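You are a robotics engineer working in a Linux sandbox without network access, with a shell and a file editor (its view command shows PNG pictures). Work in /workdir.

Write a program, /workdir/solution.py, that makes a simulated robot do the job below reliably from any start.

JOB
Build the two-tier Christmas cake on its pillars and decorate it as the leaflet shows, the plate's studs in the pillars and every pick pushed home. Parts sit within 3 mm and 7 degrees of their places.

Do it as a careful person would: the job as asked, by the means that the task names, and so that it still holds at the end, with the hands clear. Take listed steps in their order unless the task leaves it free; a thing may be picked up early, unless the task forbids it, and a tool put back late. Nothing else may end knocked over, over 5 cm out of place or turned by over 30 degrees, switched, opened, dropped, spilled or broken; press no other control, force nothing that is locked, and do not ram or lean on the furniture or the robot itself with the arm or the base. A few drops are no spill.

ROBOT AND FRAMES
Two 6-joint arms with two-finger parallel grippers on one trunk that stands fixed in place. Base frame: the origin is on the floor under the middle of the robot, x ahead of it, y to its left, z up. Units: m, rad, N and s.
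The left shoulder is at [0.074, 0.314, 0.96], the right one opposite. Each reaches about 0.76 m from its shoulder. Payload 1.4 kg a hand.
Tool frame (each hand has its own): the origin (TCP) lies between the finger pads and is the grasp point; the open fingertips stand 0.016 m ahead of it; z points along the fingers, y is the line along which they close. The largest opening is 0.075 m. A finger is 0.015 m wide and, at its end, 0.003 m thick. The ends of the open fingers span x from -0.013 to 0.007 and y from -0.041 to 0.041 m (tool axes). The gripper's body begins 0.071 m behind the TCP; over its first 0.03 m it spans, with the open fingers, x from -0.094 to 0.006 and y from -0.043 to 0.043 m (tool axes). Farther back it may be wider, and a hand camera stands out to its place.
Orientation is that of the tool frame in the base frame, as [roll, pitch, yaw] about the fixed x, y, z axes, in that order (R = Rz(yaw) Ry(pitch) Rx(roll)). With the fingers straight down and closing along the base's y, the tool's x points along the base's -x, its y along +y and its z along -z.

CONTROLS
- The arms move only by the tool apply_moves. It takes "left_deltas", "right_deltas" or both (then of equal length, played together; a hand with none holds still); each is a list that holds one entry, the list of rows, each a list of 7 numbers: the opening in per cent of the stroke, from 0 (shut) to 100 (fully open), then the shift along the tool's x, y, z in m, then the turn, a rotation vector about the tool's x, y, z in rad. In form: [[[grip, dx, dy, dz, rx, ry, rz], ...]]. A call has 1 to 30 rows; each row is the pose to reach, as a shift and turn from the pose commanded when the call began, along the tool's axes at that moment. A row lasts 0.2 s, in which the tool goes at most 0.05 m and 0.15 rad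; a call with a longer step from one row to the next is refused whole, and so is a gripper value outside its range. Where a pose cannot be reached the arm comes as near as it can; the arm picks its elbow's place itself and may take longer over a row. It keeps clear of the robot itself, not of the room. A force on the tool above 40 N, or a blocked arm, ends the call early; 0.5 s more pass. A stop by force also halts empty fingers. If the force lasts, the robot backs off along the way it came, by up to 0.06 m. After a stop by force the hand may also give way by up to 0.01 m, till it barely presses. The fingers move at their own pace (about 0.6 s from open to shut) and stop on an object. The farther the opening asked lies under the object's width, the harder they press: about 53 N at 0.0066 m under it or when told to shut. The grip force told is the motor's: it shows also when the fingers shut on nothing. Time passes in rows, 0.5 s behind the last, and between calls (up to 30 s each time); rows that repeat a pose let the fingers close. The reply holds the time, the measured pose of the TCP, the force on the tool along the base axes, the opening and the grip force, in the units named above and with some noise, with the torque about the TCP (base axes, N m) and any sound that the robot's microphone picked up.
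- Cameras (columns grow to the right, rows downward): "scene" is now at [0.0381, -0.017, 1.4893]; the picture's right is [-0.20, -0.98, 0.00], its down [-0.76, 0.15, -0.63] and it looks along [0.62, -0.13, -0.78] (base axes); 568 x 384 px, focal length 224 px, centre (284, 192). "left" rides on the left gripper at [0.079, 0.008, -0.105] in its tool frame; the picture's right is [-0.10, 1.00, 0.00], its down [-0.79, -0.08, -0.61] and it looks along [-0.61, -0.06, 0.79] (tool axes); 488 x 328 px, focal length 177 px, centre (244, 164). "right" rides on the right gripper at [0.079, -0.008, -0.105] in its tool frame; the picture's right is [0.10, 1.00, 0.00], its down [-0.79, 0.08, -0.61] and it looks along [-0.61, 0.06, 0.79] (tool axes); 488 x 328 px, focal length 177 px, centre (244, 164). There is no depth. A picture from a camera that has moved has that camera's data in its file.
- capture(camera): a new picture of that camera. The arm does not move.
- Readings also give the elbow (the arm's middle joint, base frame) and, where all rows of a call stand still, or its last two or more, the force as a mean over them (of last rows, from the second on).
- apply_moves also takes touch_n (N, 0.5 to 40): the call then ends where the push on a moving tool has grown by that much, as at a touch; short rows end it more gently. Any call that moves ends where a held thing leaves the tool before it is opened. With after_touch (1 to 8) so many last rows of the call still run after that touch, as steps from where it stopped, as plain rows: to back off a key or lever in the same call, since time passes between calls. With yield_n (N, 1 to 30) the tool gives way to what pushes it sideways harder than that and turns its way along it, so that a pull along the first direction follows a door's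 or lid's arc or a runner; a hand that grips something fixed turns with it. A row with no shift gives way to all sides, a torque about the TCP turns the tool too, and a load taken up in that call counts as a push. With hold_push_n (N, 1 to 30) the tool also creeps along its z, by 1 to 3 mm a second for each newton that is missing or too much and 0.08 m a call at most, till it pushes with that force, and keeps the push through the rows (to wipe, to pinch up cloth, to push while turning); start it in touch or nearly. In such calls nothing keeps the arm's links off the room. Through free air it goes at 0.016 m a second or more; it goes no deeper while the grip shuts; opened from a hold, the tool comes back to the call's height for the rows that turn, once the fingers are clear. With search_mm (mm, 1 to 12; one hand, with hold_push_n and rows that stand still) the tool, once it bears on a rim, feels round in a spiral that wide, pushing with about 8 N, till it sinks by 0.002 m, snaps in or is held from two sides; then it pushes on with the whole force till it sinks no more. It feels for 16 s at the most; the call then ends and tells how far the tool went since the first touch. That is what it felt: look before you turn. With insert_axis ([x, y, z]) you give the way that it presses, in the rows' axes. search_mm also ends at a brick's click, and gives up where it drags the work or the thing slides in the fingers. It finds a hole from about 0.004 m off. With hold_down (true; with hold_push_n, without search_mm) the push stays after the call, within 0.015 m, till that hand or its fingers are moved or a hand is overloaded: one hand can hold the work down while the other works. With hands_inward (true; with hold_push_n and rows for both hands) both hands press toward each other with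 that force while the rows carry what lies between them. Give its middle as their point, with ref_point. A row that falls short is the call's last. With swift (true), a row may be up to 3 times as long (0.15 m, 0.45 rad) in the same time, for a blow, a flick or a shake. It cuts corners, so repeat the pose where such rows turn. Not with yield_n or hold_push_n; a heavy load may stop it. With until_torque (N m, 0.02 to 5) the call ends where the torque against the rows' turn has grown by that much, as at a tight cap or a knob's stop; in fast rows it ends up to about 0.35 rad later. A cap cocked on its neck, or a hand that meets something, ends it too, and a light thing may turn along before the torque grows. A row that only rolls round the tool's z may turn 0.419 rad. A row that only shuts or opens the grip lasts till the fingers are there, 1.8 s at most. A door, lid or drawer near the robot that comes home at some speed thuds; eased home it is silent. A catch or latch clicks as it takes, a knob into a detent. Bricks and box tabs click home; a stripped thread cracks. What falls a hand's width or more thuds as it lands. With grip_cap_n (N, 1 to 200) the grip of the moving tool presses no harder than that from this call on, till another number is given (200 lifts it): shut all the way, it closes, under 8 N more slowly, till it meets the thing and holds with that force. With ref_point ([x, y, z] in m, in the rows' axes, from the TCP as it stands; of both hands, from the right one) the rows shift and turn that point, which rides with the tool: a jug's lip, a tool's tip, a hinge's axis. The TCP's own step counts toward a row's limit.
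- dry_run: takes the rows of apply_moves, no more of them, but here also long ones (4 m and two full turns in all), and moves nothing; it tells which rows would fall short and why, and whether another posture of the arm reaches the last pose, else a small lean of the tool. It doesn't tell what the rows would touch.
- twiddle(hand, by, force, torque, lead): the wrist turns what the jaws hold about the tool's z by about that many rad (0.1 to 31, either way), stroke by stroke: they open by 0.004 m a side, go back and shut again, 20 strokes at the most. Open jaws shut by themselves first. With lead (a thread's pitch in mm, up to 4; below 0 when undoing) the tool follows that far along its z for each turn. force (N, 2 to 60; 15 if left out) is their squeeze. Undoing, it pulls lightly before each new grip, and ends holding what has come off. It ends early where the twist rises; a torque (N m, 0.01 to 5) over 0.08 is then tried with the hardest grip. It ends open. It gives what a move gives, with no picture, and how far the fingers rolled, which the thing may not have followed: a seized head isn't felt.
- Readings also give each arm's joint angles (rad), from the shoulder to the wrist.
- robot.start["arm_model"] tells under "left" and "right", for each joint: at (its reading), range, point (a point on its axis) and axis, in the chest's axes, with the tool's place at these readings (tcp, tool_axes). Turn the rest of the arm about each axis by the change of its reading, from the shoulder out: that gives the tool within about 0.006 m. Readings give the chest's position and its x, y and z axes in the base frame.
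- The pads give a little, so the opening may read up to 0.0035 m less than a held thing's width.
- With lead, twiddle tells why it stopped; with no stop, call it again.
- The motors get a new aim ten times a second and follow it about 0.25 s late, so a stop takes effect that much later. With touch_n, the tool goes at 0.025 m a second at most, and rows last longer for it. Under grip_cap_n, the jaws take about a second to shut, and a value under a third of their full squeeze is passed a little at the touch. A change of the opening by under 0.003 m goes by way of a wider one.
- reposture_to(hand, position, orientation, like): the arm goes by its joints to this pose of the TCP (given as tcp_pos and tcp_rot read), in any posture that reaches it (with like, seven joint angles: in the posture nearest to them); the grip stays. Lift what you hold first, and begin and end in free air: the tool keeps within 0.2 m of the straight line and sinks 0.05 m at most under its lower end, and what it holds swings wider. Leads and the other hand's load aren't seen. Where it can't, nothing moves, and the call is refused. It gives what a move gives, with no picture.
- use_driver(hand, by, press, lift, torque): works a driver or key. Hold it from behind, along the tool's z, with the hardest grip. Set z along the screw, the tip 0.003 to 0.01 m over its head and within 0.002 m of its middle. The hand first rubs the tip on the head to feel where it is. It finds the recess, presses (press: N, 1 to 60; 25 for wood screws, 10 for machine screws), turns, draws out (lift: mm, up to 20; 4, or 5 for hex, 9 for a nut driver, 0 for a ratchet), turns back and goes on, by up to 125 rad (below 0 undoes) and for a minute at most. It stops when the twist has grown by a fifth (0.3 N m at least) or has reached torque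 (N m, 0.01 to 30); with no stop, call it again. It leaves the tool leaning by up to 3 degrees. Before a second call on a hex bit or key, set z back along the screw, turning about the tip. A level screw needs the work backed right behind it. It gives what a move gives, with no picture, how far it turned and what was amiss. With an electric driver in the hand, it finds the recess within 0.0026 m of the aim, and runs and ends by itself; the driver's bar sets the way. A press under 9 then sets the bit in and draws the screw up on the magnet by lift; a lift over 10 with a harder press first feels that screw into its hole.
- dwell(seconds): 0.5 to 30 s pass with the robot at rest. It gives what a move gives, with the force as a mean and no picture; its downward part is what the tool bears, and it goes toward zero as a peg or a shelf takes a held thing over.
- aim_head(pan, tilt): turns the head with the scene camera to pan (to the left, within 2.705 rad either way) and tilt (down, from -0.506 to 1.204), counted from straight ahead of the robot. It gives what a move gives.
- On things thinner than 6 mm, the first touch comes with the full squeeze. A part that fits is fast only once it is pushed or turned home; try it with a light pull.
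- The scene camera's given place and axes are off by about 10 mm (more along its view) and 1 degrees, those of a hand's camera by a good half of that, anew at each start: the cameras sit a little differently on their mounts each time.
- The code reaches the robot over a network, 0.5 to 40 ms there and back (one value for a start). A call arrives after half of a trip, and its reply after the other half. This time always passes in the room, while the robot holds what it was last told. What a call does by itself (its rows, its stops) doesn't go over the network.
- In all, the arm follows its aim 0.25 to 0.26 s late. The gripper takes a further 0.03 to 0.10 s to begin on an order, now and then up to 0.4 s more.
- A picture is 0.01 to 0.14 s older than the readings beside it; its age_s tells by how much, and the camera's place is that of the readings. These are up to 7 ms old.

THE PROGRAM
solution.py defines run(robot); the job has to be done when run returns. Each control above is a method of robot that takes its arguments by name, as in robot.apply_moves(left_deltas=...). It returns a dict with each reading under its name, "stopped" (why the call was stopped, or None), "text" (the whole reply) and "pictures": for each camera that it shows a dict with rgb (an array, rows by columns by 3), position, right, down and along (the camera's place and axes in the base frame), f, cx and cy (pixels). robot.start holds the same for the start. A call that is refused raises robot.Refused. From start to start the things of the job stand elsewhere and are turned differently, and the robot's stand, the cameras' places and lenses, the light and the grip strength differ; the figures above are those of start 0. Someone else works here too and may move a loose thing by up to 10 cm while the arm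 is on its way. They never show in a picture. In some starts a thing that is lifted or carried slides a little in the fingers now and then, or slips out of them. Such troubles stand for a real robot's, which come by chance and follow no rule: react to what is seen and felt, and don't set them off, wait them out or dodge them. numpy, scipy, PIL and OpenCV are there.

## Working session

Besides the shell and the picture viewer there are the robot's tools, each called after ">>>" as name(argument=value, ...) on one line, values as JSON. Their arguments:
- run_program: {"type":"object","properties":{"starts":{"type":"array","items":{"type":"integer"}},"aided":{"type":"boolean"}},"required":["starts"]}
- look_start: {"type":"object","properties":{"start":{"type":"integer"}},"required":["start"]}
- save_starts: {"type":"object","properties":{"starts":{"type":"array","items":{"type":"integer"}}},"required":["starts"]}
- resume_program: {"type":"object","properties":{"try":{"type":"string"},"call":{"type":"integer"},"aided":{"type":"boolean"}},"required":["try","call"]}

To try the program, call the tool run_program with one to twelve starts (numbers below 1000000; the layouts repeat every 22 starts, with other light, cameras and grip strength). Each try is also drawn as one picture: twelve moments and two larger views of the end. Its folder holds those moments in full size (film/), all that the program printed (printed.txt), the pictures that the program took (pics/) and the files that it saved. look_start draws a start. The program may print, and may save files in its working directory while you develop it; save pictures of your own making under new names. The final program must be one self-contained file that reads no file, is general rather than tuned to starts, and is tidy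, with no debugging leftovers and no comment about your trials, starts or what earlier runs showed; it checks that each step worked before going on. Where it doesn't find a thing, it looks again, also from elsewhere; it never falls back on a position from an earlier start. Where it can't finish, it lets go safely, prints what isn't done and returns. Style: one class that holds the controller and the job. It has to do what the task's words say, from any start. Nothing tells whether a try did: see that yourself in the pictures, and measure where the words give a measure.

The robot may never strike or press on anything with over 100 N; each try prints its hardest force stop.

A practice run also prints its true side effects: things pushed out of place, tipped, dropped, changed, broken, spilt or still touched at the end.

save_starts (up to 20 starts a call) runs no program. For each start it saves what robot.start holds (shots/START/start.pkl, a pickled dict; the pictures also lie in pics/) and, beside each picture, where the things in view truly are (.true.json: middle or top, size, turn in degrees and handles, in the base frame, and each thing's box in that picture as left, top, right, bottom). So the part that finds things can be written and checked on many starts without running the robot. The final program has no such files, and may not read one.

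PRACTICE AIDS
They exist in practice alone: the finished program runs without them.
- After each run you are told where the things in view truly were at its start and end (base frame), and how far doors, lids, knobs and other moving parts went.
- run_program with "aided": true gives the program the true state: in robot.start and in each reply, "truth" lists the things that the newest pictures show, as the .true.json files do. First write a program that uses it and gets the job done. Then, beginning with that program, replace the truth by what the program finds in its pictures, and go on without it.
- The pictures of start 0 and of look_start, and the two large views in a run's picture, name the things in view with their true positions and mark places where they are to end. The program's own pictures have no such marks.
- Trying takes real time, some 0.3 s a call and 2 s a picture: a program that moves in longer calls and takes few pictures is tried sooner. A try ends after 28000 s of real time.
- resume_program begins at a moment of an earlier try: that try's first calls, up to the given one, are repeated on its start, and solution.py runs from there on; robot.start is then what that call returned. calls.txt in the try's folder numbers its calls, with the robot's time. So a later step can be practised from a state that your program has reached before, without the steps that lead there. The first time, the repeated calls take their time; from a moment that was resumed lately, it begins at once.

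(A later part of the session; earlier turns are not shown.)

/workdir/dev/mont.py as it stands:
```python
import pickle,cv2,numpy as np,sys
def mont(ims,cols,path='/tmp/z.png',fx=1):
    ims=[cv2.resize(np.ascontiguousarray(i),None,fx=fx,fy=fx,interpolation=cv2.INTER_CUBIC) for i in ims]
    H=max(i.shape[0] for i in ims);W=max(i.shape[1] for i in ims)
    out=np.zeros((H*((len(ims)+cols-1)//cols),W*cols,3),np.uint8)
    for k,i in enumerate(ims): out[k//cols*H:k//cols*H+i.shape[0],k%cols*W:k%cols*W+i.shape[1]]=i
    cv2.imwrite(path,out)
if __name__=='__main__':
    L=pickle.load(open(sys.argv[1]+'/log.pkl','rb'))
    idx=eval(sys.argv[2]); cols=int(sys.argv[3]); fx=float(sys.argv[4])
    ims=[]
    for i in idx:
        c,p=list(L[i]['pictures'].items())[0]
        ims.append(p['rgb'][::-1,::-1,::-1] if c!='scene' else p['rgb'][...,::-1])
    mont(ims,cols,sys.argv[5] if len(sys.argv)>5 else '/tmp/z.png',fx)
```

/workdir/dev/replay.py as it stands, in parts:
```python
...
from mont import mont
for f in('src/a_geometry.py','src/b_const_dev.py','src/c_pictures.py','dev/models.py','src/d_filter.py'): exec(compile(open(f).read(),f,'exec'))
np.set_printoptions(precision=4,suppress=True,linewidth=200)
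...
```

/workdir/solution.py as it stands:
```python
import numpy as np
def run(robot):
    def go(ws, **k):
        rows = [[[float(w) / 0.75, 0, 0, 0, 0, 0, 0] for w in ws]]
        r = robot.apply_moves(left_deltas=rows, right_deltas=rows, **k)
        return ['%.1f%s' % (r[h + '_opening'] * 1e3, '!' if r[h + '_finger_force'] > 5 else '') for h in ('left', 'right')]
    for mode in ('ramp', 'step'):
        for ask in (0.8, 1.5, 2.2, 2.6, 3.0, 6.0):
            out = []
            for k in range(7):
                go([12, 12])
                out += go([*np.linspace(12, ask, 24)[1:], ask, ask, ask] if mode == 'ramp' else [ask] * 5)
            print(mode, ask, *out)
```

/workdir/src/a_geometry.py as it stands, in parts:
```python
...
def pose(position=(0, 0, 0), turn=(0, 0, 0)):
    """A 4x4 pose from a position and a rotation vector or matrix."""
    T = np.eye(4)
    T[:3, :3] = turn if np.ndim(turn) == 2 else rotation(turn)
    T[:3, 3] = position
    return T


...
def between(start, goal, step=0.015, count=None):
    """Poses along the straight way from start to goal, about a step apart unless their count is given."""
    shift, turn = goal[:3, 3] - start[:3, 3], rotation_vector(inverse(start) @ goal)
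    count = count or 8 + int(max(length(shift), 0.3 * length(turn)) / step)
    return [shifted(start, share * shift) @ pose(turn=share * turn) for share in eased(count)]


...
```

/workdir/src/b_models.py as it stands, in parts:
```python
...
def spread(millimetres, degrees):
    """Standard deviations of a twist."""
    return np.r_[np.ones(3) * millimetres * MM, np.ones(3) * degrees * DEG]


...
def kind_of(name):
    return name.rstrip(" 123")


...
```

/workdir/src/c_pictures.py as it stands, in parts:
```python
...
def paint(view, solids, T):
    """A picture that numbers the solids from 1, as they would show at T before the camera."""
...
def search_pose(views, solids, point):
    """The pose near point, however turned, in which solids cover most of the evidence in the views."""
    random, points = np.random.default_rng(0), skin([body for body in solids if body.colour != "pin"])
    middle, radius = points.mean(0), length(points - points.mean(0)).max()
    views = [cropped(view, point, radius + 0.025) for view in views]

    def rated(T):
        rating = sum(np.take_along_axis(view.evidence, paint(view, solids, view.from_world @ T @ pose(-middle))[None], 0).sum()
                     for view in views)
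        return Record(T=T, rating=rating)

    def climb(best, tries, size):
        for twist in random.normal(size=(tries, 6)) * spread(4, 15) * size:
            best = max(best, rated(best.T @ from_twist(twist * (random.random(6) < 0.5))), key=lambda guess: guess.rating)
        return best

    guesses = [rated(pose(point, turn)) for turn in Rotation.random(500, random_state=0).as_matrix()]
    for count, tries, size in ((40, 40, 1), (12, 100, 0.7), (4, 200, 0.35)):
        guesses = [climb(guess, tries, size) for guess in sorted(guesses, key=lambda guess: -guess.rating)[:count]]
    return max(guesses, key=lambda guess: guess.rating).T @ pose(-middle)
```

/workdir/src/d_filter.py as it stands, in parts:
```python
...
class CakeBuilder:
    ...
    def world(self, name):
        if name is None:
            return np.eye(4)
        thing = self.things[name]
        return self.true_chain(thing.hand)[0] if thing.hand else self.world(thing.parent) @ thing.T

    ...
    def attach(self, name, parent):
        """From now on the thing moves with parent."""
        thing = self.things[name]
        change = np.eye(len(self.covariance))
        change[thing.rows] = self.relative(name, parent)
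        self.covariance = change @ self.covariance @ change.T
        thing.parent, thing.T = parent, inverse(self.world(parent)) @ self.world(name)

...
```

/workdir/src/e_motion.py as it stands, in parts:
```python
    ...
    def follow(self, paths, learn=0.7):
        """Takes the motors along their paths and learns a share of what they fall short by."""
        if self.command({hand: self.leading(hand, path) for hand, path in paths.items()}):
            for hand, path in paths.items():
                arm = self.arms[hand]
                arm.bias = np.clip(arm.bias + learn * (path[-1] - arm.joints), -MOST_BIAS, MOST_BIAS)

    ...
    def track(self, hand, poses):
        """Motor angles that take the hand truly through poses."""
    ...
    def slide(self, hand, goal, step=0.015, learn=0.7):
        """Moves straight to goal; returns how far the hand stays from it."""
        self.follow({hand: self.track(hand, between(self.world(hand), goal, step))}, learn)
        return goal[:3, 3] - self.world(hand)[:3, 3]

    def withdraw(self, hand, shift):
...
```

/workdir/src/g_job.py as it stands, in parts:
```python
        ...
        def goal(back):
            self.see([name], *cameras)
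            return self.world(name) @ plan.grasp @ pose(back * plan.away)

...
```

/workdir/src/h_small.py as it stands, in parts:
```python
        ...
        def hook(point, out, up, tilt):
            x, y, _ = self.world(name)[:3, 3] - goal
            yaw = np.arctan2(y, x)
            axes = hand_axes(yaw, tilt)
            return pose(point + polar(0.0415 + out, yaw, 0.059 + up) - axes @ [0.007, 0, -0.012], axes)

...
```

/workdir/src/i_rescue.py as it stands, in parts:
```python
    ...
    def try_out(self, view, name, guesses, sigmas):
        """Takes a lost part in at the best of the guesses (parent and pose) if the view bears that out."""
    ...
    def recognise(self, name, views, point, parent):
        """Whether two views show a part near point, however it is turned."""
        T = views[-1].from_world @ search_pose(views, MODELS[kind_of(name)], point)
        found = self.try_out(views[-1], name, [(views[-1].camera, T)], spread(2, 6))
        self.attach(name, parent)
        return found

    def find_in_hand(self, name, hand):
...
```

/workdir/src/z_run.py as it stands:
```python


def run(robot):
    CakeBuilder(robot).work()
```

```bash
cd /workdir; cat src/g_job.py
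```

```text
    # ------------------------------------------------------------ parts that one hand takes

    def hardship(self, hand, poses, opening, skip, room=0.01, spare=0.035):
        """What it costs that a hand is short of the wanted room or spare reach at any of these poses."""
        reach = spare
        for T in poses:
            reach = min(reach, self.reach(hand, T)[1])
            if reach < 4 * MM:
                return np.inf
        gap = min(self.gap(place(T, hand_skin(round(opening / MM))), (*skip, *HANDS), room) for T in poses)
        return np.inf if gap < MM else 40 * (room - gap + spare - reach)

    def access(self, plan, T, rise):
        """The hardship of a plan's grasp on a part at T, with the way out of it and with the part raised, in mm."""
        poses = [T @ plan.grasp @ pose(back * plan.away) for back in (0, 0.02, 0.04)]
        return self.hardship(plan.hand, [*poses, shifted(poses[0], rise * MM * UP)], plan.kind.opening * MM, [plan.name])

    def askew(self, hand, T):
        """How far the hand's camera side is turned from facing the arm's base."""
        x, y, _ = T[:3, 1]
        return abs(wrap(np.arctan2(-x, y) - self.outward(hand, T[:3, 3])))

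    def holds(self, name):
        """The ways in which a part can be held, as plans that lack a seat."""
        thing, kind, T = self.things[name], KINDS[kind_of(name)], self.world(name)
        if thing.parent in HANDS:
            return [hold(name, thing.parent, kind, inverse(thing.T))]
        ways = [(hand, grasp, self.askew(hand, T @ grasp)) for tilt in TILTS for grasp in grasps(kind, tilt) for hand in HANDS]
        return [hold(name, hand, kind, grasp, np.pi - lean_of(grasp) + 0.7 * askew ** 2, T)
                for hand, grasp, askew in ways if askew < (65 if thing.parent else 115) * DEG]

    def plan(self, holds, carrier, seat):
        """The best of the holds for filling a seat on carrier, with the best turn of the seat, or None."""
        base, options, known = self.world(carrier), [], {}
        seats = [seat @ pose(turn=spin * DEG * UP) for spin in range(0, 360, holds[0].kind.period)]
        for way, turned_seat in product(holds, seats):
            askew = self.askew(way.hand, base @ turned_seat @ way.grasp)
            if askew < 65 * DEG:
                options.append(Record(**{**vars(way), "cost": way.cost + 0.7 * askew ** 2}, carrier=carrier, seat=turned_seat))

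        def hardships(option):
            ends = [(option.source, option.kind.draw + 15), (base @ option.seat, option.kind.pin + 20)]
            if option.source is None:
                ends = [(shifted(base @ option.seat, 5 * MM * UP), option.kind.pin + 12)]
            for T, rise in ends:
                key = option.hand, (T @ option.grasp).round(4).tobytes()
                if key not in known:
                    known[key] = self.access(option, T, rise)
                yield known[key]

        return cheapest(options, hardships)

    def take(self, plan):
        """Shuts the fingers on a part, which may be in the other hand. A fiddly one is watched from the side, too."""
        name, hand, kind, other = plan.name, plan.hand, plan.kind, OTHER[plan.hand]
        handed = self.arms[other].load == name
        cameras = (hand, other) if kind.snug or handed else (hand,)

        def goal(back):
            self.see([name], *cameras)
            return self.world(name) @ plan.grasp @ pose(back * plan.away)

        if not handed and self.world(name)[1, 3] * SIDE[hand] < 0:
            self.park(other)
        self.set_grip(hand, kind.opening * MM)
        grasp = self.world(name) @ plan.grasp
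        self.travel(hand, grasp @ pose(0.07 * plan.away), not handed)
        if kind.snug and not handed:
            self.watch(other, self.world(name)[:3, 3], [grasp, grasp @ pose(0.07 * plan.away), shifted(grasp, 0.04 * UP)])
        self.slide(hand, goal(0.035))
        self.slide(hand, goal(0.015))
        if kind.snug:
            self.set_grip(hand, kind.snug * MM)
        grasp = goal(0)
        for _ in range(3):
            if not self.creep(hand, grasp, 2.5 * MM, -grasp[:3, :3] @ plan.away / length(plan.away)):
                raise Trouble(f"the fingers do not get round the {name}")
            grasp = goal(0)
            self.say('at grasp', to_twist(inverse(grasp) @ self.world(hand)) * [1e3, 1e3, 1e3, 57, 57, 57])
            if length((grasp - self.world(hand))[:3, 3]) < 1.8 * MM:
                break
        self.set_grip(hand, 0, kind.force)
        self.say('grip', self.arms[hand].opening * 1e4, self.reading[hand + '_finger_force'])
        self.loosen(name, spread(1.5, 6) if lean_of(self.world(name)) > 20 * DEG else spread(0.7, (1.5, 1.5, 5)))
        if not kind.width[0] * MM < self.arms[hand].opening < kind.width[1] * MM:
            raise Trouble(f"the fingers have shut to {self.arms[hand].opening / MM:.0f} mm on the {name}")
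        self.attach(name, hand)
        self.arms[hand].load, self.arms[other].load = name, None
        self.look(*cameras)
        return cameras

    def lift(self, plan, cameras):
        self.slide(plan.hand, shifted(self.world(plan.hand), (plan.kind.draw + 15) * MM * UP), 0.006)
        self.slacken(plan.hand, 1)
        self.see([plan.name], *cameras)
        self.say('in hand', self.arms[plan.hand].opening * 1e3, to_twist(plan.grasp @ self.things[plan.name].T) * [1e3, 1e3, 1e3, 57, 57, 57], self.truth_of(plan.name))

    def slacken(self, hand, amount):
        """Allows for the load having slid or swung between the pads."""
        self.loosen(self.arms[hand].load, amount * spread((1, 0.2, 1), (0.7, 2.5, 0.7)), self.world(hand))

    def tip(self, plan):
        """How far the end of a part's pin is beside its hole and over the hole's mouth, in mm."""
        T = inverse(self.world(plan.carrier) @ plan.seat) @ self.world(plan.name)
        x, y, z = place(T, -plan.kind.pin * MM * UP) / MM
        return np.hypot(x, y), z

    def see_tip(self, plan):
        self.slacken(plan.hand, 0.3)
        self.see([plan.name, plan.carrier], plan.hand, OTHER[plan.hand])
        self.say('tip', place(inverse(self.world(plan.carrier) @ plan.seat) @ self.world(plan.name), -plan.kind.pin * MM * UP) * 1e3, 'lean', rotation_vector(inverse(self.world(plan.carrier) @ plan.seat) @ self.world(plan.name)) / DEG, self.reading[plan.hand + '_force'], self.truth_of(plan.name))
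        return self.tip(plan)

    def over_hole(self, plan, height, ahead=0.0):
        """The hand's pose with the end of the pin at height over the hole and ahead of it, in mm."""
        T = self.world(plan.carrier) @ plan.seat @ pose((height + plan.kind.pin) * MM * UP)
        T = T @ inverse(self.things[plan.name].T)
        return shifted(T, ahead * MM * np.cross(T[:3, 1], UP))

    def lower(self, plan, height, step, most, ahead=0.0):
        end = place(self.things[plan.name].T, -plan.kind.pin * MM * UP)
        return self.creep(plan.hand, self.over_hole(plan, height, ahead), step * MM, most=most * MM, point=end)

    def watch_hole(self, plan):
        busy = [self.over_hole(plan, height) for height in (-plan.kind.pin, 20)]
        self.watch(OTHER[plan.hand], place(self.world(plan.carrier) @ plan.seat, 0.02 * UP), busy)

    def enter(self, plan):
        """Sets the end of the pin in its hole. Later tries vary the aim along the hand's own line of sight."""
        self.travel(plan.hand, self.over_hole(plan, 20))
        self.watch_hole(plan)
        self.slacken(plan.hand, 1)
        for ahead in (0, 0, -2, 2, -4, 4):
            self.see_tip(plan)
            self.slide(plan.hand, self.over_hole(plan, 14, ahead))
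            self.see_tip(plan)
            self.lower(plan, 6, 1.5, 7, ahead)
            if self.see_tip(plan)[0] > 2 and not ahead:
                self.lower(plan, 4, 0.6, 7)
                self.see_tip(plan)
            for most in (9, 4):
                free = self.lower(plan, -6, 1.5, most, ahead)
                self.loosen(plan.carrier, YIELDING)
                beside, over = self.see_tip(plan)
                if over < -3.2 and beside < 5:
                    return
                if not free:
                    break
            self.slide(plan.hand, self.over_hole(plan, 20))
            self.loosen(plan.carrier, YIELDING)
            self.slacken(plan.hand, 2)
        raise Trouble(f"the {plan.name} does not find its hole")

    def press(self, plan):
        """Pushes a part home, as far as the fingers stay clear of what carries it, and lets go."""
        name, hand, carrier, pin = plan.name, plan.hand, plan.carrier, plan.kind.pin
        for most in (14, 16, 18):
            T = inverse(self.world(carrier)) @ self.over_hole(plan, -pin)
            depth = pin + distance_to(self.things[carrier].solids, place(T, self.hand_points(hand, False)), MM) / MM
            self.lower(plan, -depth, 3, most)
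            self.loosen(carrier, YIELDING)
            self.loosen(name, spread((0, 0, 1.2), 0))
            over = self.see_tip(plan)[1]
            self.relax(hand)
            if over < 1.5 + 0.02 * pin - depth:
                break
        self.release(hand, carrier)
        self.loosen(carrier, YIELDING)
        self.see([name], hand, OTHER[hand])
        self.tell(name, to_twist(inverse(plan.seat) @ self.things[name].T) * [1e3, 1e3, 1e3, 57, 57, 57], self.truth_of(name))
        self.confirm(name, carrier, plan.seat)

    def release(self, hand, carrier):
        """Leaves the load on carrier and backs off."""
        name = self.arms[hand].load
        self.attach(name, carrier)
        self.arms[hand].load = None
        self.set_grip(hand, KINDS[kind_of(name)].opening * MM)
        self.withdraw(hand, 0.04 * away_from(self.world(hand)))
        self.loosen(name, spread((0.7, 0.7, 2), 1.5))

    def confirm(self, name, carrier, seat):
        """Takes a part as seated if that is how it is seen."""
        off = inverse(self.world(carrier) @ seat) @ self.world(name)
        if length(off[:2, 3]) > 3 * MM or off[2, 3] > 2.2 * MM or lean_of(off) > 6 * DEG:
            raise Trouble(f"the {name} is not home")
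        self.seated[name] = seat
        self.constrain(name, carrier, seat @ pose(turn=yaw_of(off) * UP), spread(0.5, (0.7, 0.7, 20)))

    def fill(self, kind, carrier, seat):
        """Puts a part of a kind into a seat; one that has left the block goes before the others."""
        def planned():
            names = [name for name in self.things if kind_of(name) == kind and name not in self.seated]
            names = [name for name in names if self.things[name].parent != "block"] or names
            found = self.plan([way for name in names for way in self.holds(name)], carrier, seat)
            if not found and kind in PINCHES and self.things[names[0]].parent in (None, *HANDS):
                self.regrasp(names[0], carrier, seat)
                found = self.plan(self.holds(names[0]), carrier, seat)
            if not found:
                raise Trouble(f"no hand can take the {kind} to its place")
            return found

        plan = planned()
        self.tell(plan.name, plan.hand, 'tilt %.0f cost %.2f' % (180 - lean_of(plan.grasp) / DEG, plan.cost), self.reading['time'])
        beside, over = self.tip(plan)
        cameras = None if self.arms[plan.hand].load else self.take(plan)
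        if beside < 4 and over < -3.2:
            yaw, period = yaw_of(inverse(self.world(carrier) @ seat) @ self.world(plan.name)), plan.kind.period * DEG
            plan.seat = seat @ pose(turn=(yaw - wrap(yaw, period)) * UP)
            self.watch_hole(plan)
        else:
            if cameras:
                self.lift(plan, cameras)
                plan = planned()
            self.enter(plan)
        self.press(plan)
```

```bash
cd /workdir; cat src/h_small.py; cat /tmp/h4.py
```

```text
    # ------------------------------------------------------------ the small cake, which is too wide for one hand

    @staticmethod
    def clasp(hand, stance, gap=0.0):
        """A hand's pose with both fingertips against the small cake's side.

        A stance is the small cake's place, the yaw of the pair of hands and their tilt.
        """
        side = SIDE[hand]
        axes, chord = hand_axes(-side * 77 * DEG, stance[4]), 0.887 * np.sqrt(0.05 ** 2 - CLASP ** 2 / 4)
        tips = polar(chord, side * 103 * DEG, CLASP_HEIGHT) + [0, side * gap, 0]
        return upright(stance[:3], stance[3]) @ pose(tips - axes @ FINGERTIPS, axes)

    def burden(self, stances, cost=0.0, most=np.inf, gap=-0.003):
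        """Adds to cost what it takes both hands to hold the small cake at these stances, until it passes most."""
        for stance, hand in product(stances, HANDS):
            if cost < most:
                cost += self.hardship(hand, [self.clasp(hand, stance, gap)], CLASP, ["small cake", "table"], 0.02, 0.02)
        return cost

    def plan_lift(self):
        """The stance at a place on the table from which the small cake can be lifted."""
        here = self.world("small cake")[:3, 3]
        places = [(here, -0.5)]
        for x, y in product((0.06, 0.075, 0.09, 0.11), np.arange(-0.32, -0.1, 0.02)):
            point = np.array([self.table_edge + x, y, TABLE_Z])
            way = np.linspace(here, point, 12)[2:] + 0.012 * UP
            if self.gap(way, ("small cake", "table", *HANDS), 0.09) > 0.07:
                places.append((point, 0.3 * length(point - here)))
        best = Record(cost=np.inf)
        for (point, cost), yaw in product(places, np.arange(-21, 10, 3) * DEG):
            stance = np.r_[point, yaw, CLASP_TILT]
            cost = self.burden([stance + LIFT, stance + LIFT + 0.06 * RISE, stance], cost + 2 * yaw ** 2, best.cost)
            cost = self.burden([stance, stance + 0.06 * RISE], cost, best.cost, 0.025)
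            best = min(best, Record(stance=stance, cost=cost), key=lambda option: option.cost)
        if best.cost == np.inf:
            raise Trouble("the hands cannot get round the small cake")
        self.say('lift cost', best.cost * 100)
        return best.stance

    def plan_carry(self, start):
        """Stances for the small cake's way from start: just off the table, high beside the plate, and over the peg."""
        peg, low = place(self.world("plate"), (PEG_TOP * MM + CARRIED) * UP), start + LIFT
        ends = [np.r_[peg, yaw * DEG, tilt * DEG] for yaw, tilt in product(range(-12, 19, 3), (78, 75, 72, 69))]
        end = min(ends, key=lambda end: self.burden([end, end - 0.04 * RISE], 3 * abs(end[4] - low[4]) + end[3] ** 2))
        best = Record(cost=np.inf)
        for inward, across, higher, swing in product((0, 0.03, 0.06), np.arange(0, 0.25, 0.04), (0, 0.04), (0, -0.12, 0.12)):
            high = np.r_[low[:2] + (-inward, across), end[2] + higher, low[3] + swing, low[4]]
            way = np.vstack([np.linspace(high, end, 9), np.linspace(high, low, 8, False)[1:]])
            cost = 3 * (length((high - low)[:3]) + length((end - high)[:3])) + 3 * swing ** 2
            room = self.gap(np.vstack([part_skin("small cake") + stance[:3] for stance in way]), ("small cake", "table", *HANDS))
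            cost = self.burden(way, cost if room > 0.015 else np.inf, best.cost)
            best = min(best, Record(high=high, cost=cost), key=lambda option: option.cost)
        if best.cost == np.inf:
            raise Trouble("the hands cannot take the small cake to its place")
        self.say('carry cost', best.cost * 100, self.burden([end, end - 0.04 * RISE]) * 100)
        return low, best.high, end

    def drag(self, goal):
        """Hooks the right hand's fingers behind the small cake and draws it over the table."""
        name, hand, arm = "small cake", "right", self.arms["right"]

        def hook(point, out, up, tilt):
            x, y, _ = self.world(name)[:3, 3] - goal
            yaw = np.arctan2(y, x)
            axes = hand_axes(yaw, tilt)
            return pose(point + polar(0.0415 + out, yaw, 0.059 + up) - axes @ [0.007, 0, -0.012], axes)

        def steepest(point, up):
            for tilt in np.arange(10, 72, 3) * DEG:
                if self.joints_for(hand, hook(point, 0.008, up, tilt), 0.012) is not None:
                    return tilt
            raise Trouble("the small cake is out of reach")

        start = self.world(name)[:3, 3]
        tilt = steepest(start, 0.035)
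        self.set_grip(hand, 0.05)
        self.travel(hand, hook(start, -0.04, 0.07, tilt))
        self.see([name], hand)
        start = self.world(name)[:3, 3]
        self.slide(hand, hook(start, 0.008, 0.035, tilt))
        self.slide(hand, hook(start, 0.006, 0, tilt))
        for point in np.linspace(start, goal, int(length(goal - start) / 0.07) + 2)[1:]:
            arm.push = 2 * (goal - start) / length(goal - start) - 2 * ramp(tilt, 35 * DEG, 55 * DEG) * UP
            tilt = max(steepest(point, 0), tilt - 15 * DEG)
            self.say('lag', tilt / DEG, self.slide(hand, hook(point, 0, 0, tilt), learn=0) * 1e3, self.reading['right_force'])
        arm.push = np.zeros(3)
        self.slide(hand, hook(goal, 0.012, 0.005, tilt))
        self.slide(hand, hook(goal, 0.012, 0.07, tilt))
        self.reset(name, None, pose(goal), spread((12, 12, 0.2), 0.05))
        self.watch(hand, goal)
        self.see([name], hand)
        self.tell('dragged', goal * 1e3, self.truth_of(name))

    def carry(self, stance, gap=0.0, squeeze=0.0, weight=0.0):
        """Moves both hands together to a stance."""
        goals = {hand: self.clasp(hand, stance, gap) for hand in HANDS}
        count = max(len(between(self.world(hand), goal)) for hand, goal in goals.items())
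        paths, tips = {}, pose(FINGERTIPS)
        for hand, goal in goals.items():
            self.arms[hand].push = rotation(stance[3] * UP) @ [0, -SIDE[hand] * squeeze, weight / 2]
            way = between(self.world(hand) @ tips, goal @ tips, count=count)
            paths[hand] = self.track(hand, [step @ inverse(tips) for step in way])
        self.follow(paths, 0.0 if squeeze else 0.7)
        self.say('carry', stance[:3] * 1e3, gap * 1e3, squeeze, 'span', self.span() * 1e3, *[((goals[h] - self.world(h))[:3, 3] * 1e3, self.reading[h + '_force']) for h in HANDS])

    def span(self):
        return length(place(self.world("left") - self.world("right"), FINGERTIPS))

    def cradle(self):
        """The frame midway between the fingertips of both hands, with y along the line that joins them."""
        left, right = self.world("left"), self.world("right")
        across = place(left - right, FINGERTIPS) / self.span()
        up = np.cross((left - right)[:3, 1], across)
        up /= length(up)
        return pose(place(left + right, FINGERTIPS) / 2, np.c_[np.cross(across, up), across, up])

    def fetch(self):
        """Brings the small cake to where both hands can lift it."""
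        for _ in range(3):
            stance = self.plan_lift()
            self.tell('plan', stance * [1e3, 1e3, 1e3, 57.3, 57.3], self.reading['time'])
            if length(stance[:3] - self.world("small cake")[:3, 3]) < MM:
                return stance
            self.drag(stance[:3])
        raise Trouble("the small cake does not come within reach")

    def see_held(self):
        """Looks at the small cake between the hands; tells how far it has sunk in them."""
        name = "small cake"
        self.things[name].T = inverse(self.world("right")) @ self.cradle() @ self.cradled
        self.loosen(name, spread(2, (2, 2, 0)))
        self.see([name], *HANDS)
        self.cradled = inverse(self.cradle()) @ self.world(name)
        self.say('held', (self.world('small cake') - self.world('plate'))[:3, 3] * 1e3, rotation_vector(self.world('small cake')) / DEG, to_twist(self.cradled) * [1e3, 1e3, 1e3, 57, 57, 57], 'span', self.span() * 1e3, self.truth_of('small cake'), self.reading['time'])
        return -self.cradled[2, 3] - CLASP_HEIGHT

    def over_peg(self):
        """How far the mouth of the small cake's hole is beside the peg and over its top, in mm."""
        x, y, z = (inverse(self.world("plate")) @ self.cradle() @ self.cradled)[:3, 3] / MM
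        return np.hypot(x, y), z - PEG_TOP

    def steer(self, height, step):
        """Brings the small cake level and to a height over the peg by small steps, which keep the squeeze."""
        peg, first = place(self.world("plate"), PEG_TOP * MM * UP), self.over_peg()[1]
        marks = np.linspace(first, height, int(abs(first - height) / step) + 3)
        for mark, next_mark in zip(marks, [*marks[1:], height]):
            cake = self.cradle() @ self.cradled
            miss = np.clip(peg + mark * MM * UP - cake[:3, 3], -4 * MM, 4 * MM)
            shift = (next_mark - mark) * MM * UP + miss * (0.5, 0.4, 0.3)
            roll, pitch = -0.15 * cake[2, 1] * SPAN / 2 * UP, 0.15 * cake[2, 0] * self.cradle()[:3, 1]
            self.command({hand: [pose(cake[:3, 3] + share * (shift + SIDE[hand] * roll), share * pitch)
                                 @ shifted(arm.command, -cake[:3, 3]) for share in (0.3, 0.7, 1)]
                          for hand, arm in self.arms.items()})
            self.say('  steer', mark, miss * 1e3, rotation_vector(cake) / DEG, 'span', self.span() * 1e3, *[self.reading[h + '_force'] for h in HANDS])

    def thread(self):
        """Sets the mouth of the small cake's hole on the peg."""
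        for _ in range(4):
            for height in (9, 5, 5, 5):
                self.steer(height, 2)
                self.see_held()
                if self.over_peg()[0] < 1.8 and height == 5:
                    break
            for _ in range(2):
                self.steer(-5, 1.5)
                self.see_held()
                beside, over = self.over_peg()
                if over < -3 and beside < 3.5:
                    return
        raise Trouble("the small cake does not find the peg")

    def let_go(self, stance, *whereabouts):
        """Eases the hands apart. The hole under the small cake only takes the peg once the squeeze is off."""
        for _ in range(6):
            across = self.cradle()[:3, 1]
            self.command({hand: [shifted(arm.command, k * MM * (2 * SIDE[hand] * across - UP)) for k in range(1, 5)]
                          for hand, arm in self.arms.items()})
            self.say('let go', self.span() * 1e3, *[self.reading[h + '_force'] for h in HANDS])
            if self.span() > 0.095:
                break
        vars(self.things["small cake"]).update(solids=MODELS["small cake"], error=MODEL_ERROR)
        self.reset("small cake", *whereabouts)
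        self.carry(stance, 0.02)

    def embrace(self, start):
        """Brings the fingertips of both hands against the small cake and squeezes."""
        name = "small cake"
        for hand in HANDS[::-1]:
            self.set_grip(hand, CLASP)
            self.travel(hand, self.clasp(hand, start + 0.06 * RISE, 0.025), False)
            self.see([name], hand)
            start[:3] = self.world(name)[:3, 3]
        self.carry(start, 0.02)
        self.see([name], *HANDS)
        start[:3] = self.world(name)[:3, 3]
        self.carry(start, 0.012)
        self.carry(start, 0, SQUEEZE)
        self.reset(name, "right", inverse(self.world("right")) @ upright(start[:3], start[3]), spread(4, (3, 3, 0.5)))
        vars(self.things[name]).update(vars(SQUEEZED))
        self.cradled = pose((0.0092, 0, -CLASP_HEIGHT))

    def hoist(self):
        """Takes the small cake between the fingertips of both hands and lets it go over the peg."""
        start = self.fetch()
        stances = self.plan_carry(start)
        self.tell('high', *[stance * [1e3, 1e3, 1e3, 57.3, 57.3] for stance in stances])
        self.embrace(start)
        passed, sunk = [], 0.0
        try:
            for stance, most in zip(stances, (0.009, 0.015, 0.03)):
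                passed.append(stance)
                self.carry(stance + sunk * RISE, 0, SQUEEZE, WEIGHT)
                sunk = max(self.see_held(), 0)
                if sunk > most:
                    raise Trouble("the small cake slides in the hands")
            self.thread()
        except Trouble:
            self.tell('TROUBLE in hands', self.span() * 1e3)
            for stance in [*passed[::-1], start]:
                if self.span() < 0.06:
                    break
                self.carry(stance + (sunk + 0.005 * (stance is not start)) * RISE, 0, SQUEEZE, WEIGHT)
            self.let_go(stance + sunk * RISE, None, pose(start[:3]), spread((15, 15, 0.2), 0.05))
            raise
        self.let_go(stance - (CARRIED + 0.01) * RISE, "plate", SMALL_SEAT, spread(3, 3))

    def find_on_peg(self):
        """Looks for the small cake on the plate, where it sits flat or hangs askew; tells how far it leans."""
        name = "small cake"
        self.reset(name, "plate", SMALL_SEAT, spread(3, 3))
        if name not in self.look(*HANDS):
            askew = [pose(0.025 * UP, polar(20 * DEG, angle)) for angle in np.arange(0, 360, 30) * DEG]
            if not any(self.try_out(self.picture(hand), name, [("plate", T) for T in (SMALL_SEAT, *askew)], spread(3, 4))
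                       for hand in HANDS):
                self.stand(name)
                raise Trouble("the small cake is not on the plate")
        self.see([name], *HANDS)
        self.tell('on peg', to_twist(inverse(SMALL_SEAT) @ self.things[name].T) * [1e3, 1e3, 1e3, 57, 57, 57], self.truth_of(name))
        return lean_of(self.things[name].T)

    def flank(self):
        """Brings both hands' cameras to look at the plate's peg."""
        for hand in HANDS:
            self.watch(hand, place(self.world("plate"), PEG_TOP * MM * UP), [self.world(OTHER[hand])])

    def settle(self):
        """Presses lightly on the high side of a small cake that hangs askew on the peg."""
        name, options = "small cake", []
        T, tips = self.world(name), np.array([0.007, 0, 0.016])
        point = place(T, polar(0.035, np.arctan2(T[2, 1], T[2, 0]), SMALL_TOP * MM))
        sink = point[2] - place(self.world("plate") @ SMALL_SEAT, SMALL_TOP * MM * UP)[2]
        for hand, tilt, swing in product(HANDS, TILTS, (0, -0.4, 0.4)):
            axes = hand_axes(self.outward(hand, point) + swing, tilt * DEG)
            options.append(Record(hand=hand, touch=pose(point - axes @ tips, axes), cost=tilt * DEG + abs(swing)))

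        def hardships(option):
            yield self.hardship(option.hand, [shifted(option.touch, up * UP) for up in (0.03, -sink)], 0.02, [name])
            yield self.hardship(option.hand, [shifted(option.touch, 0.008 * UP)], 0.02, [], 0.008, 0.01)

        best = cheapest(options, hardships)
        if not best:
            raise Trouble("no hand can reach the small cake's top")
        hand, above = best.hand, shifted(best.touch, 0.03 * UP)
        self.set_grip(hand, 0.02)
        self.travel(hand, above)
        self.creep(hand, shifted(best.touch, -sink * UP), 1.5 * MM, most=0.011)
        self.say('settle', hand, sink * 1e3, self.reading[hand + '_force'])
        self.slide(hand, above)

    def stack(self):
        """Sets the small cake on the plate, unless it is there already, and sees that it sits flat."""
        if self.things["small cake"].parent is None:
            self.hoist()
        else:
            self.flank()
        if self.find_on_peg() > 6 * DEG:
            self.settle()
            self.flank()
            self.find_on_peg()
        self.confirm("small cake", "plate", SMALL_SEAT)
exec(open('/workdir/dev/off.py').read())
for run,i,name,tilt,v,C,T,others,cover in pickle.load(open('/tmp/cases.pkl','rb')):
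    out=''
    for sg,n in (((2,6),1),((2,6),3),((3,8),3)):
        X=T
        for k in range(n):
            sight=inverse(C@X)[:3,3]; f=VAGUE[kind_of(name)]
            cov=np.diag(spread(*sg)**2)+f**2*np.block([[np.outer(sight,sight),np.zeros((3,3))],[np.zeros((3,3)),np.eye(3)]])
            r=fit_outline(v,MODELS[kind_of(name)],C@X,others,cov)
            if not r: break
            X=X@from_twist(r.twist)
        out+=' | %s l%.0f d%.0f'%('%.2f'%r.support if r else 'none',lean_of(X)/DEG,length((X-T)[:3,3])*1e3)
    print(run[2:],i,name[:5],v.camera[:1],tilt,'l%.0f'%(lean_of(T)/DEG),cover,out)
```

```bash
cd /workdir; cat /tmp/h3.py; cat dev/off.py dev/names.py; ls runs | tail -5; grep -n "self.say(\|self.tell(\|self.notes\|self.checkpoint(" src/*.py | wc -l
```

```text
exec(open('/workdir/dev/off.py').read())
import re
cases=[]
for run in sorted(glob.glob('/workdir/runs/0[56][37]_start*')):
    run=run.split('/')[-1]
    if run[:3] not in('057','063'): continue
    L=open(f'/workdir/runs/{run}/log.txt').read().splitlines(); S=None; seen=[]
    for a,c in zip(L,L[1:]):
        m=re.match(r'#(\d+) c\d+ == tried (holly \d|tree) (\w+)',c)
        if m and ' stray ' in a and 'array' in a:
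            p=np.array(re.search(r'array\(\[(.*?)\]',a).group(1).split(','),float)*MM
            if p[2]>1 or sum(length(p-q)<.01 for q in seen)>1: continue
            seen.append(p); S=S or pickle.load(open(f'/workdir/runs/{run}/states.pkl','rb')); i=int(m.group(1)); name=m.group(2); views=[]
            for j in (i-1,i):
                b,v,t=restore(S,j); b.table_edge=.35; b.things[name].solids=(); b.take_in(v); views.append(b.weigh(v,name))
            tr=[x for x in t if TRUE.get(x['name'])==kind_of(name) and x['tilt']>10 and length(np.array(x['centre'])-p)<.045]
            T=search_pose(views,MODELS[kind_of(name)],p); b.things[name].solids=MODELS[kind_of(name)]
            C=inverse(b.world(v.camera)); others=[(x.solids,C@b.world(o)) for o,x in b.things.items() if o!=name and x.solids]
            cover=[]
            for w in views:
                c=cropped(w,p,0.06); mm=paint(c,MODELS[kind_of(name)],c.from_world@T); e=np.take_along_axis(c.evidence,mm[None],0)[0]; cover.append(round(float((e[e!=0]+0.35).mean()),2) if (e!=0).any() else 0)
            cases.append((run,i,name,tr[0]['tilt'] if tr else None,Record(image=v.image,focal=v.focal,centre=v.centre,camera=v.camera),C,T,others,cover))
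pickle.dump(cases,open('/tmp/cases.pkl','wb'))
import sys,pickle,json,glob,time,os; sys.path.insert(0,'/workdir/dev')
from mont import mont
for f in sorted(glob.glob('/workdir/src/[a-y]_*.py'))[:3]: exec(compile(open(f).read(),f,'exec'))
exec(compile(''.join(open(f).read() for f in sorted(glob.glob('/workdir/src/[a-y]_*.py'))[3:]),'cls','exec'))
exec(open('/workdir/dev/harness.py').read())
CakeBuilder.notes=""
def fresh(start): return CakeBuilder(Record(start=pickle.load(open(f'/workdir/shots/{start}/start.pkl','rb'))))
def truths(start): return json.load(open(f'/workdir/shots/{start}/pics/000_scene.true.json'))['things']
def restore(run,i,start=None):
    S=pickle.load(open(f'/workdir/runs/{run}/states.pkl','rb')) if isinstance(run,str) else run
    state,c,pic,truth=S[i]; things,cov,arms=pickle.loads(state); b=fresh(0); b.arms=arms; b.covariance=cov
    for n,(p,T,rows) in things.items():
        k=kind_of(n)
        b.things[n]=Record(parent=p,T=T,rows=rows,hand=n[:-4] if n.endswith(' arm') else None,solids=hand_solids(round(arms[n].opening/MM,1)) if n in HANDS else furniture(.33) if n=='table' else SQUEEZED.solids if n=='small cake' and p=='right' else MODELS.get(k,()),error=SQUEEZED.error if n=='small cake' and p=='right' else MODEL_ERROR)
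    return b,b.make_view(c,pic),truth
def replay(run,first,last,start=None,show=None):
    """carries the filter through the pictures of a run (joints from the pictures)"""
    S=pickle.load(open(f'/workdir/runs/{run}/states.pkl','rb')); b,v,t=restore(S,first); b.__class__=Dev; ims=[]
    for i in range(first,last+1):
        arms=pickle.loads(S[i][0])[2]
        for h in HANDS:
            b.note_joints(h,arms[h].joints); b.arms[h].opening=arms[h].opening; b.things[h].solids=hand_solids(round(arms[h].opening/MM,1))
        v=CakeBuilder.make_view(b,S[i][1],S[i][2]); b.notes=''; t0=time.time(); b.take_in(v); print('#%d %s%s %.1fs'%(i,S[i][1],b.notes,time.time()-t0)); ims.append(draw(b,v))
    return b,ims
def relook(S,i):
    b,v,t=restore(S,i); b.__class__=Dev; b.notes=''; b.take_in(v); return b,v,'#%d %s%s'%(i,S[i][1],b.notes)
def layout(start):
    d={}
    for f in glob.glob(f'/workdir/shots/{start}/pics/*.true.json'):
        for t in json.load(open(f))['things']: d[TRUE[t['name']]]=t
    L={n:upright([*d[n]['centre'][:2],TABLE_Z+STANDING[n]*MM],d[n]['yaw']*DEG) for n in STANDING if n in d}
    if 'block' not in L: L['block']=upright([*d['tree']['centre'][:2],TABLE_Z],d['tree']['yaw']*DEG)@pose((.03,.0116,0))
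    return L
def ideal(start):
    b=fresh(start); b.furnish(); b.table_edge=.35; b.things['table'].solids=furniture(.33)
    for n,T in layout(start).items(): b.reset(n,None,T,spread(1,1))
    return b
"""crude check for undefined names and attributes of self"""
import ast,builtins,re
src=open('/workdir/solution.py').read(); tree=ast.parse(src)
bound=set(dir(builtins))
for n in ast.walk(tree):
    if isinstance(n,ast.Name) and isinstance(n.ctx,ast.Store): bound.add(n.id)
    elif isinstance(n,(ast.FunctionDef,ast.ClassDef)): bound.add(n.name)
    elif isinstance(n,ast.arg): bound.add(n.arg)
    elif isinstance(n,ast.alias): bound.add((n.asname or n.name).split('.')[0])
    elif isinstance(n,ast.ExceptHandler) and n.name: bound.add(n.name)
used={n.id for n in ast.walk(tree) if isinstance(n,ast.Name) and isinstance(n.ctx,ast.Load)}
print('undefined',used-bound)
attrs={n.attr for n in ast.walk(tree) if isinstance(n,ast.Attribute) and isinstance(n.ctx,ast.Store)}|{n.name for n in ast.walk(tree) if isinstance(n,ast.FunctionDef)}
loads={n.attr for n in ast.walk(tree) if isinstance(n,ast.Attribute) and isinstance(n.ctx,ast.Load)}
print('self.?',{n.attr for n in ast.walk(tree) if isinstance(n,ast.Attribute) and getattr(n.value,'id','')=='self'}-attrs)
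top={n.name for n in ast.walk(tree) if isinstance(n,ast.FunctionDef)}|{t.id for n in tree.body if isinstance(n,ast.Assign) for x in n.targets for t in ast.walk(x) if isinstance(t,ast.Name)}
print('unused',top-used-loads)
063_start6
063_start7
063_start8
063_start9
064_start2
32
```

```bash
cd /workdir; python3 - <<'E'
import re
p='src/c_pictures.py'; s=open(p).read()
s=s.replace('''    """The pose near point, however turned, in which solids cover most of the evidence in the views."""
''','''    """The pose near point, however turned, in which solids cover most evidence in the views; None if that is little."""
''')
s=s.replace('''    def rated(T):
        rating = sum(np.take_along_axis(view.evidence, paint(view, solids, view.from_world @ T @ pose(-middle))[None], 0).sum()
                     for view in views)
        return Record(T=T, rating=rating)
''','''    def rated(T):
        covered = [np.take_along_axis(view.evidence, paint(view, solids, view.from_world @ T @ pose(-middle))[None], 0)
                   for view in views]
        return Record(T=T, rating=sum(map(np.sum, covered)), area=sum(map(np.count_nonzero, covered)))
''')
s=s.replace('''    return max(guesses, key=lambda guess: guess.rating).T @ pose(-middle)
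''','''    best = max(guesses, key=lambda guess: guess.rating)
    return best.T @ pose(-middle) if best.rating > 0.05 * best.area else None
''')
open(p,'w').write(s)
p='src/i_rescue.py'; s=open(p).read()
s=s.replace('''        T = views[-1].from_world @ search_pose(views, MODELS[kind_of(name)], point)
        found = self.try_out(views[-1], name, [(views[-1].camera, T)], spread(2, 6))
        self.attach(name, parent)
        return found
''','''        T, view = search_pose(views, MODELS[kind_of(name)], point), views[-1]
        found = T is not None and self.try_out(view, name, [(view.camera, view.from_world @ T)], spread(2, 6))
        self.attach(name, parent)
        return found
''')
open(p,'w').write(s)
E
cat > dev/build.py <<'E'
import sys,glob,re
parts=sorted(glob.glob('/workdir/src/[a-z]_*.py'))
dev=len(sys.argv)>1
s=''.join(open(p).read() for p in parts if not (dev and p.endswith('z_run.py')))
for p in sys.argv[1:]: s+='\n\n'+open(p).read()
if not dev:
    s=re.sub(r'(?m)^ *self\.(say\(|tell\(|notes|checkpoint\().*\n','',s)
compile(s,'solution.py','exec')
open('/workdir/solution.py','w').write(s)
E
grep -n "self.say(\|self.tell(\|self.notes\|self.checkpoint(" src/*.py | grep -v "^[^ ]* *self\.\(say\|tell\|notes\|checkpoint\)"; python3 dev/build.py; python3 dev/names.py; wc solution.py; awk 'length>125' solution.py | wc -l; python3 -m pyflakes solution.py; grep -n "self.slide(hand, hook(point" src/*.py
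```

```text
undefined set()
self.? set()
unused {'run', '__init__'}
  2008  12486 104151 solution.py
13
src/h_small.py:87:            self.say('lag', tilt / DEG, self.slide(hand, hook(point, 0, 0, tilt), learn=0) * 1e3, self.reading['right_force'])
python3.13: No module named pyflakes
```

```bash
cd /workdir; python3 - <<'E'
p='src/h_small.py'; s=open(p).read()
s=s.replace('''            self.say('lag', tilt / DEG, self.slide(hand, hook(point, 0, 0, tilt), learn=0) * 1e3, self.reading['right_force'])
''','''            self.slide(hand, hook(point, 0, 0, tilt), learn=0)
            self.say('lag', tilt / DEG, (hook(point, 0, 0, tilt) - self.world(hand))[:3, 3] * 1e3, self.reading['right_force'])
''')
open(p,'w').write(s)
p='src/e_motion.py'; s=open(p).read()
s=s.replace('''        """Moves straight to goal; returns how far the hand stays from it."""
        self.follow({hand: self.track(hand, between(self.world(hand), goal, step))}, learn)
        return goal[:3, 3] - self.world(hand)[:3, 3]
''','''        """Moves straight to goal."""
        self.follow({hand: self.track(hand, between(self.world(hand), goal, step))}, learn)
''')
open(p,'w').write(s)
E
grep -n "self.slide(" src/*.py | grep -v "^[^ ]* *self.slide" ; grep -h "self.say(\|self.tell(\|self.notes\|self.checkpoint(" src/*.py | grep -o "self\.[a-z_]*(" | sort | uniq -c; python3 dev/build.py; python3 dev/names.py; awk 'length>125 {print FILENAME": "FNR": "length}' solution.py | tr '\n' ' '
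```

```text
      1 self.burden(
      5 self.checkpoint(
     13 self.say(
      5 self.span(
     13 self.tell(
      8 self.truth_of(
     10 self.world(
undefined set()
self.? set()
unused {'run', '__init__'}
solution.py: 281: 126 solution.py: 971: 128 solution.py: 1181: 129 solution.py: 1244: 127 solution.py: 1255: 127 solution.py: 1477: 129 solution.py: 1703: 126 solution.py: 1787: 127 solution.py: 1832: 136 solution.py: 1848: 127 solution.py: 1872: 134 solution.py: 1874: 135 solution.py: 1982: 132 
```

>>> run_program(starts=[33,101,102,47])

```text
start 33: the program ran to its end; ended at 1030 s after 767 calls; force stops 0; side effects: none; picture: runs/065_start33/film.png
truly, at the start (base frame, m): large fruit cake middle [0.543, -0.044, 0.783], turned -97.0 degrees; cake pillar middle [0.574, 0.332, 0.817], turned -62.0 degrees; holly pick middle [0.446, 0.259, 0.773], turned -62.0 degrees; cake pillar middle [0.602, 0.279, 0.817], turned -62.0 degrees; holly pick middle [0.473, 0.207, 0.773], turned -22.0 degrees; cake pillar middle [0.63, 0.226, 0.817], turned -62.0 degrees; holly pick middle [0.499, 0.154, 0.773], turned 18.0 degrees; sugar fir tree middle [0.515, 0.267, 0.792], turned -62.0 degrees; separator plate middle [0.525, -0.454, 0.763], turned -108.0 degrees; small fruit cake middle [0.674, -0.285, 0.77], turned -89.0 degrees; snowflake topper middle [0.548, 0.205, 0.789], turned -62.0 degrees; pillar block middle [0.54, 0.246, 0.758], turned -62.0 degrees
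truly, at the end (base frame, m): large fruit cake middle [0.543, -0.044, 0.783], turned -97.0 degrees; holly pick middle [0.478, -0.035, 0.824], turned -67.0 degrees; cake pillar middle [0.512, -0.086, 0.825], turned -98.0 degrees; cake pillar middle [0.522, 0.004, 0.825], turned -87.0 degrees; separator plate middle [0.542, -0.044, 0.912], turned -97.0 degrees; small fruit cake middle [0.543, -0.044, 0.932], turned -91.0 degrees; snowflake topper middle [0.542, -0.045, 0.975], turned -124.0 degrees
Setback: the fingers have shut to 22 mm on the holly 2.
The cake is built and decorated.

start 101: the program ran to its end; ended at 1158 s after 871 calls; force stops 0; side effects: none; picture: runs/065_start101/film.png
truly, at the start (base frame, m): large fruit cake middle [0.627, 0.015, 0.783], turned -112.0 degrees; cake pillar middle [0.578, 0.348, 0.817], turned -90.0 degrees; holly pick middle [0.431, 0.344, 0.773], turned -90.0 degrees; cake pillar middle [0.578, 0.288, 0.817], turned -90.0 degrees; holly pick middle [0.431, 0.286, 0.773], turned -50.0 degrees; cake pillar middle [0.578, 0.228, 0.817], turned -90.0 degrees; holly pick middle [0.429, 0.227, 0.773], turned -10.0 degrees; sugar fir tree middle [0.496, 0.319, 0.792], turned -90.0 degrees; separator plate middle [0.476, -0.385, 0.763], turned -55.0 degrees; small fruit cake middle [0.661, -0.222, 0.77], turned -98.0 degrees; snowflake topper middle [0.496, 0.249, 0.789], turned -90.0 degrees; pillar block middle [0.508, 0.289, 0.758], turned -90.0 degrees
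truly, at the end (base frame, m): large fruit cake middle [0.627, 0.015, 0.783], turned -112.0 degrees; cake pillar middle [0.62, 0.066, 0.825], turned -127.0 degrees; holly pick middle [0.565, 0.042, 0.824], turned -53.0 degrees; cake pillar middle [0.586, -0.017, 0.825], turned -116.0 degrees; holly pick middle [0.639, -0.052, 0.824], turned -70.0 degrees; separator plate middle [0.627, 0.016, 0.912], turned 8.0 degrees; small fruit cake middle [0.627, 0.016, 0.932], turned -98.0 degrees; snowflake topper middle [0.627, 0.016, 0.975], turned -116.0 degrees; pillar block middle [0.508, 0.289, 0.758], turned -90.0 degrees
Setback: the robot was stopped in row 14 (left hand): the held thing left the tool; the commanded pose is now the measured one.
Setback: the pillar 3 is not home.
The cake is built and decorated.

start 102: the program ran to its end; ended at 986 s after 721 calls; force stops 0; side effects: none; picture: runs/065_start102/film.png
truly, at the start (base frame, m): large fruit cake middle [0.541, -0.016, 0.783], turned -95.0 degrees; cake pillar middle [0.629, 0.292, 0.817], turned -116.0 degrees; holly pick middle [0.495, 0.352, 0.773], turned -116.0 degrees; cake pillar middle [0.603, 0.238, 0.817], turned -116.0 degrees; holly pick middle [0.469, 0.3, 0.773], turned -76.0 degrees; cake pillar middle [0.577, 0.185, 0.817], turned -116.0 degrees; holly pick middle [0.442, 0.248, 0.773], turned -36.0 degrees; sugar fir tree middle [0.543, 0.301, 0.792], turned -116.0 degrees; separator plate middle [0.526, -0.436, 0.763], turned -103.0 degrees; small fruit cake middle [0.476, -0.247, 0.77], turned -121.0 degrees; snowflake topper middle [0.512, 0.238, 0.789], turned -116.0 degrees; pillar block middle [0.54, 0.269, 0.758], turned -116.0 degrees
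truly, at the end (base frame, m): large fruit cake middle [0.541, -0.016, 0.783], turned -95.0 degrees; cake pillar middle [0.519, 0.031, 0.825], turned -153.0 degrees; holly pick middle [0.472, -0.013, 0.824], turned 176.0 degrees; cake pillar middle [0.511, -0.059, 0.825], turned -153.0 degrees; separator plate middle [0.541, -0.015, 0.912], turned -95.0 degrees; small fruit cake middle [0.542, -0.015, 0.932], turned -113.0 degrees; snowflake topper middle [0.542, -0.015, 0.975], turned -122.0 degrees; pillar block middle [0.54, 0.269, 0.758], turned -116.0 degrees
Setback: the small cake is not seen where it should be.
The cake is built and decorated.

start 47: the program ran to its end; ended at 962 s after 723 calls; force stops 0; side effects: none; picture: runs/065_start47/film.png
truly, at the start (base frame, m): large fruit cake middle [0.551, -0.042, 0.783], turned -107.0 degrees; cake pillar middle [0.598, 0.283, 0.817], turned -109.0 degrees; holly pick middle [0.458, 0.327, 0.773], turned -109.0 degrees; cake pillar middle [0.578, 0.226, 0.817], turned -109.0 degrees; holly pick middle [0.438, 0.272, 0.773], turned -69.0 degrees; cake pillar middle [0.559, 0.17, 0.817], turned -109.0 degrees; holly pick middle [0.417, 0.217, 0.773], turned -29.0 degrees; sugar fir tree middle [0.511, 0.282, 0.792], turned -109.0 degrees; separator plate middle [0.488, -0.303, 0.763], turned -106.0 degrees; small fruit cake middle [0.671, -0.292, 0.77], turned -128.0 degrees; snowflake topper middle [0.488, 0.215, 0.789], turned -109.0 degrees; pillar block middle [0.512, 0.249, 0.758], turned -109.0 degrees
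truly, at the end (base frame, m): large fruit cake middle [0.552, -0.042, 0.783], turned -107.0 degrees; cake pillar middle [0.54, 0.009, 0.825], turned -141.0 degrees; holly pick middle [0.488, -0.024, 0.824], turned -127.0 degrees; cake pillar middle [0.514, -0.078, 0.825], turned -126.0 degrees; separator plate middle [0.552, -0.042, 0.912], turned -107.0 degrees; small fruit cake middle [0.553, -0.042, 0.932], turned -132.0 degrees; snowflake topper middle [0.553, -0.042, 0.975], turned -128.0 degrees; pillar block middle [0.512, 0.249, 0.758], turned -109.0 degrees
The cake is built and decorated.
```

```bash
cd /workdir; mkdir -p versions; cp solution.py versions/v065.py; cp -r src versions/src065; ls runs/065_start101 runs/065_start101/film | head -30
```

```text
runs/065_start101:
calls.txt
film
film.png
pics
printed.txt
solution.py

runs/065_start101/film:
00_0s.png
01_49s.png
02_87s.png
03_142s.png
04_219s.png
05_306s.png
06_381s.png
07_531s.png
08_735s.png
09_918s.png
10_1027s.png
11_1158s.png
```

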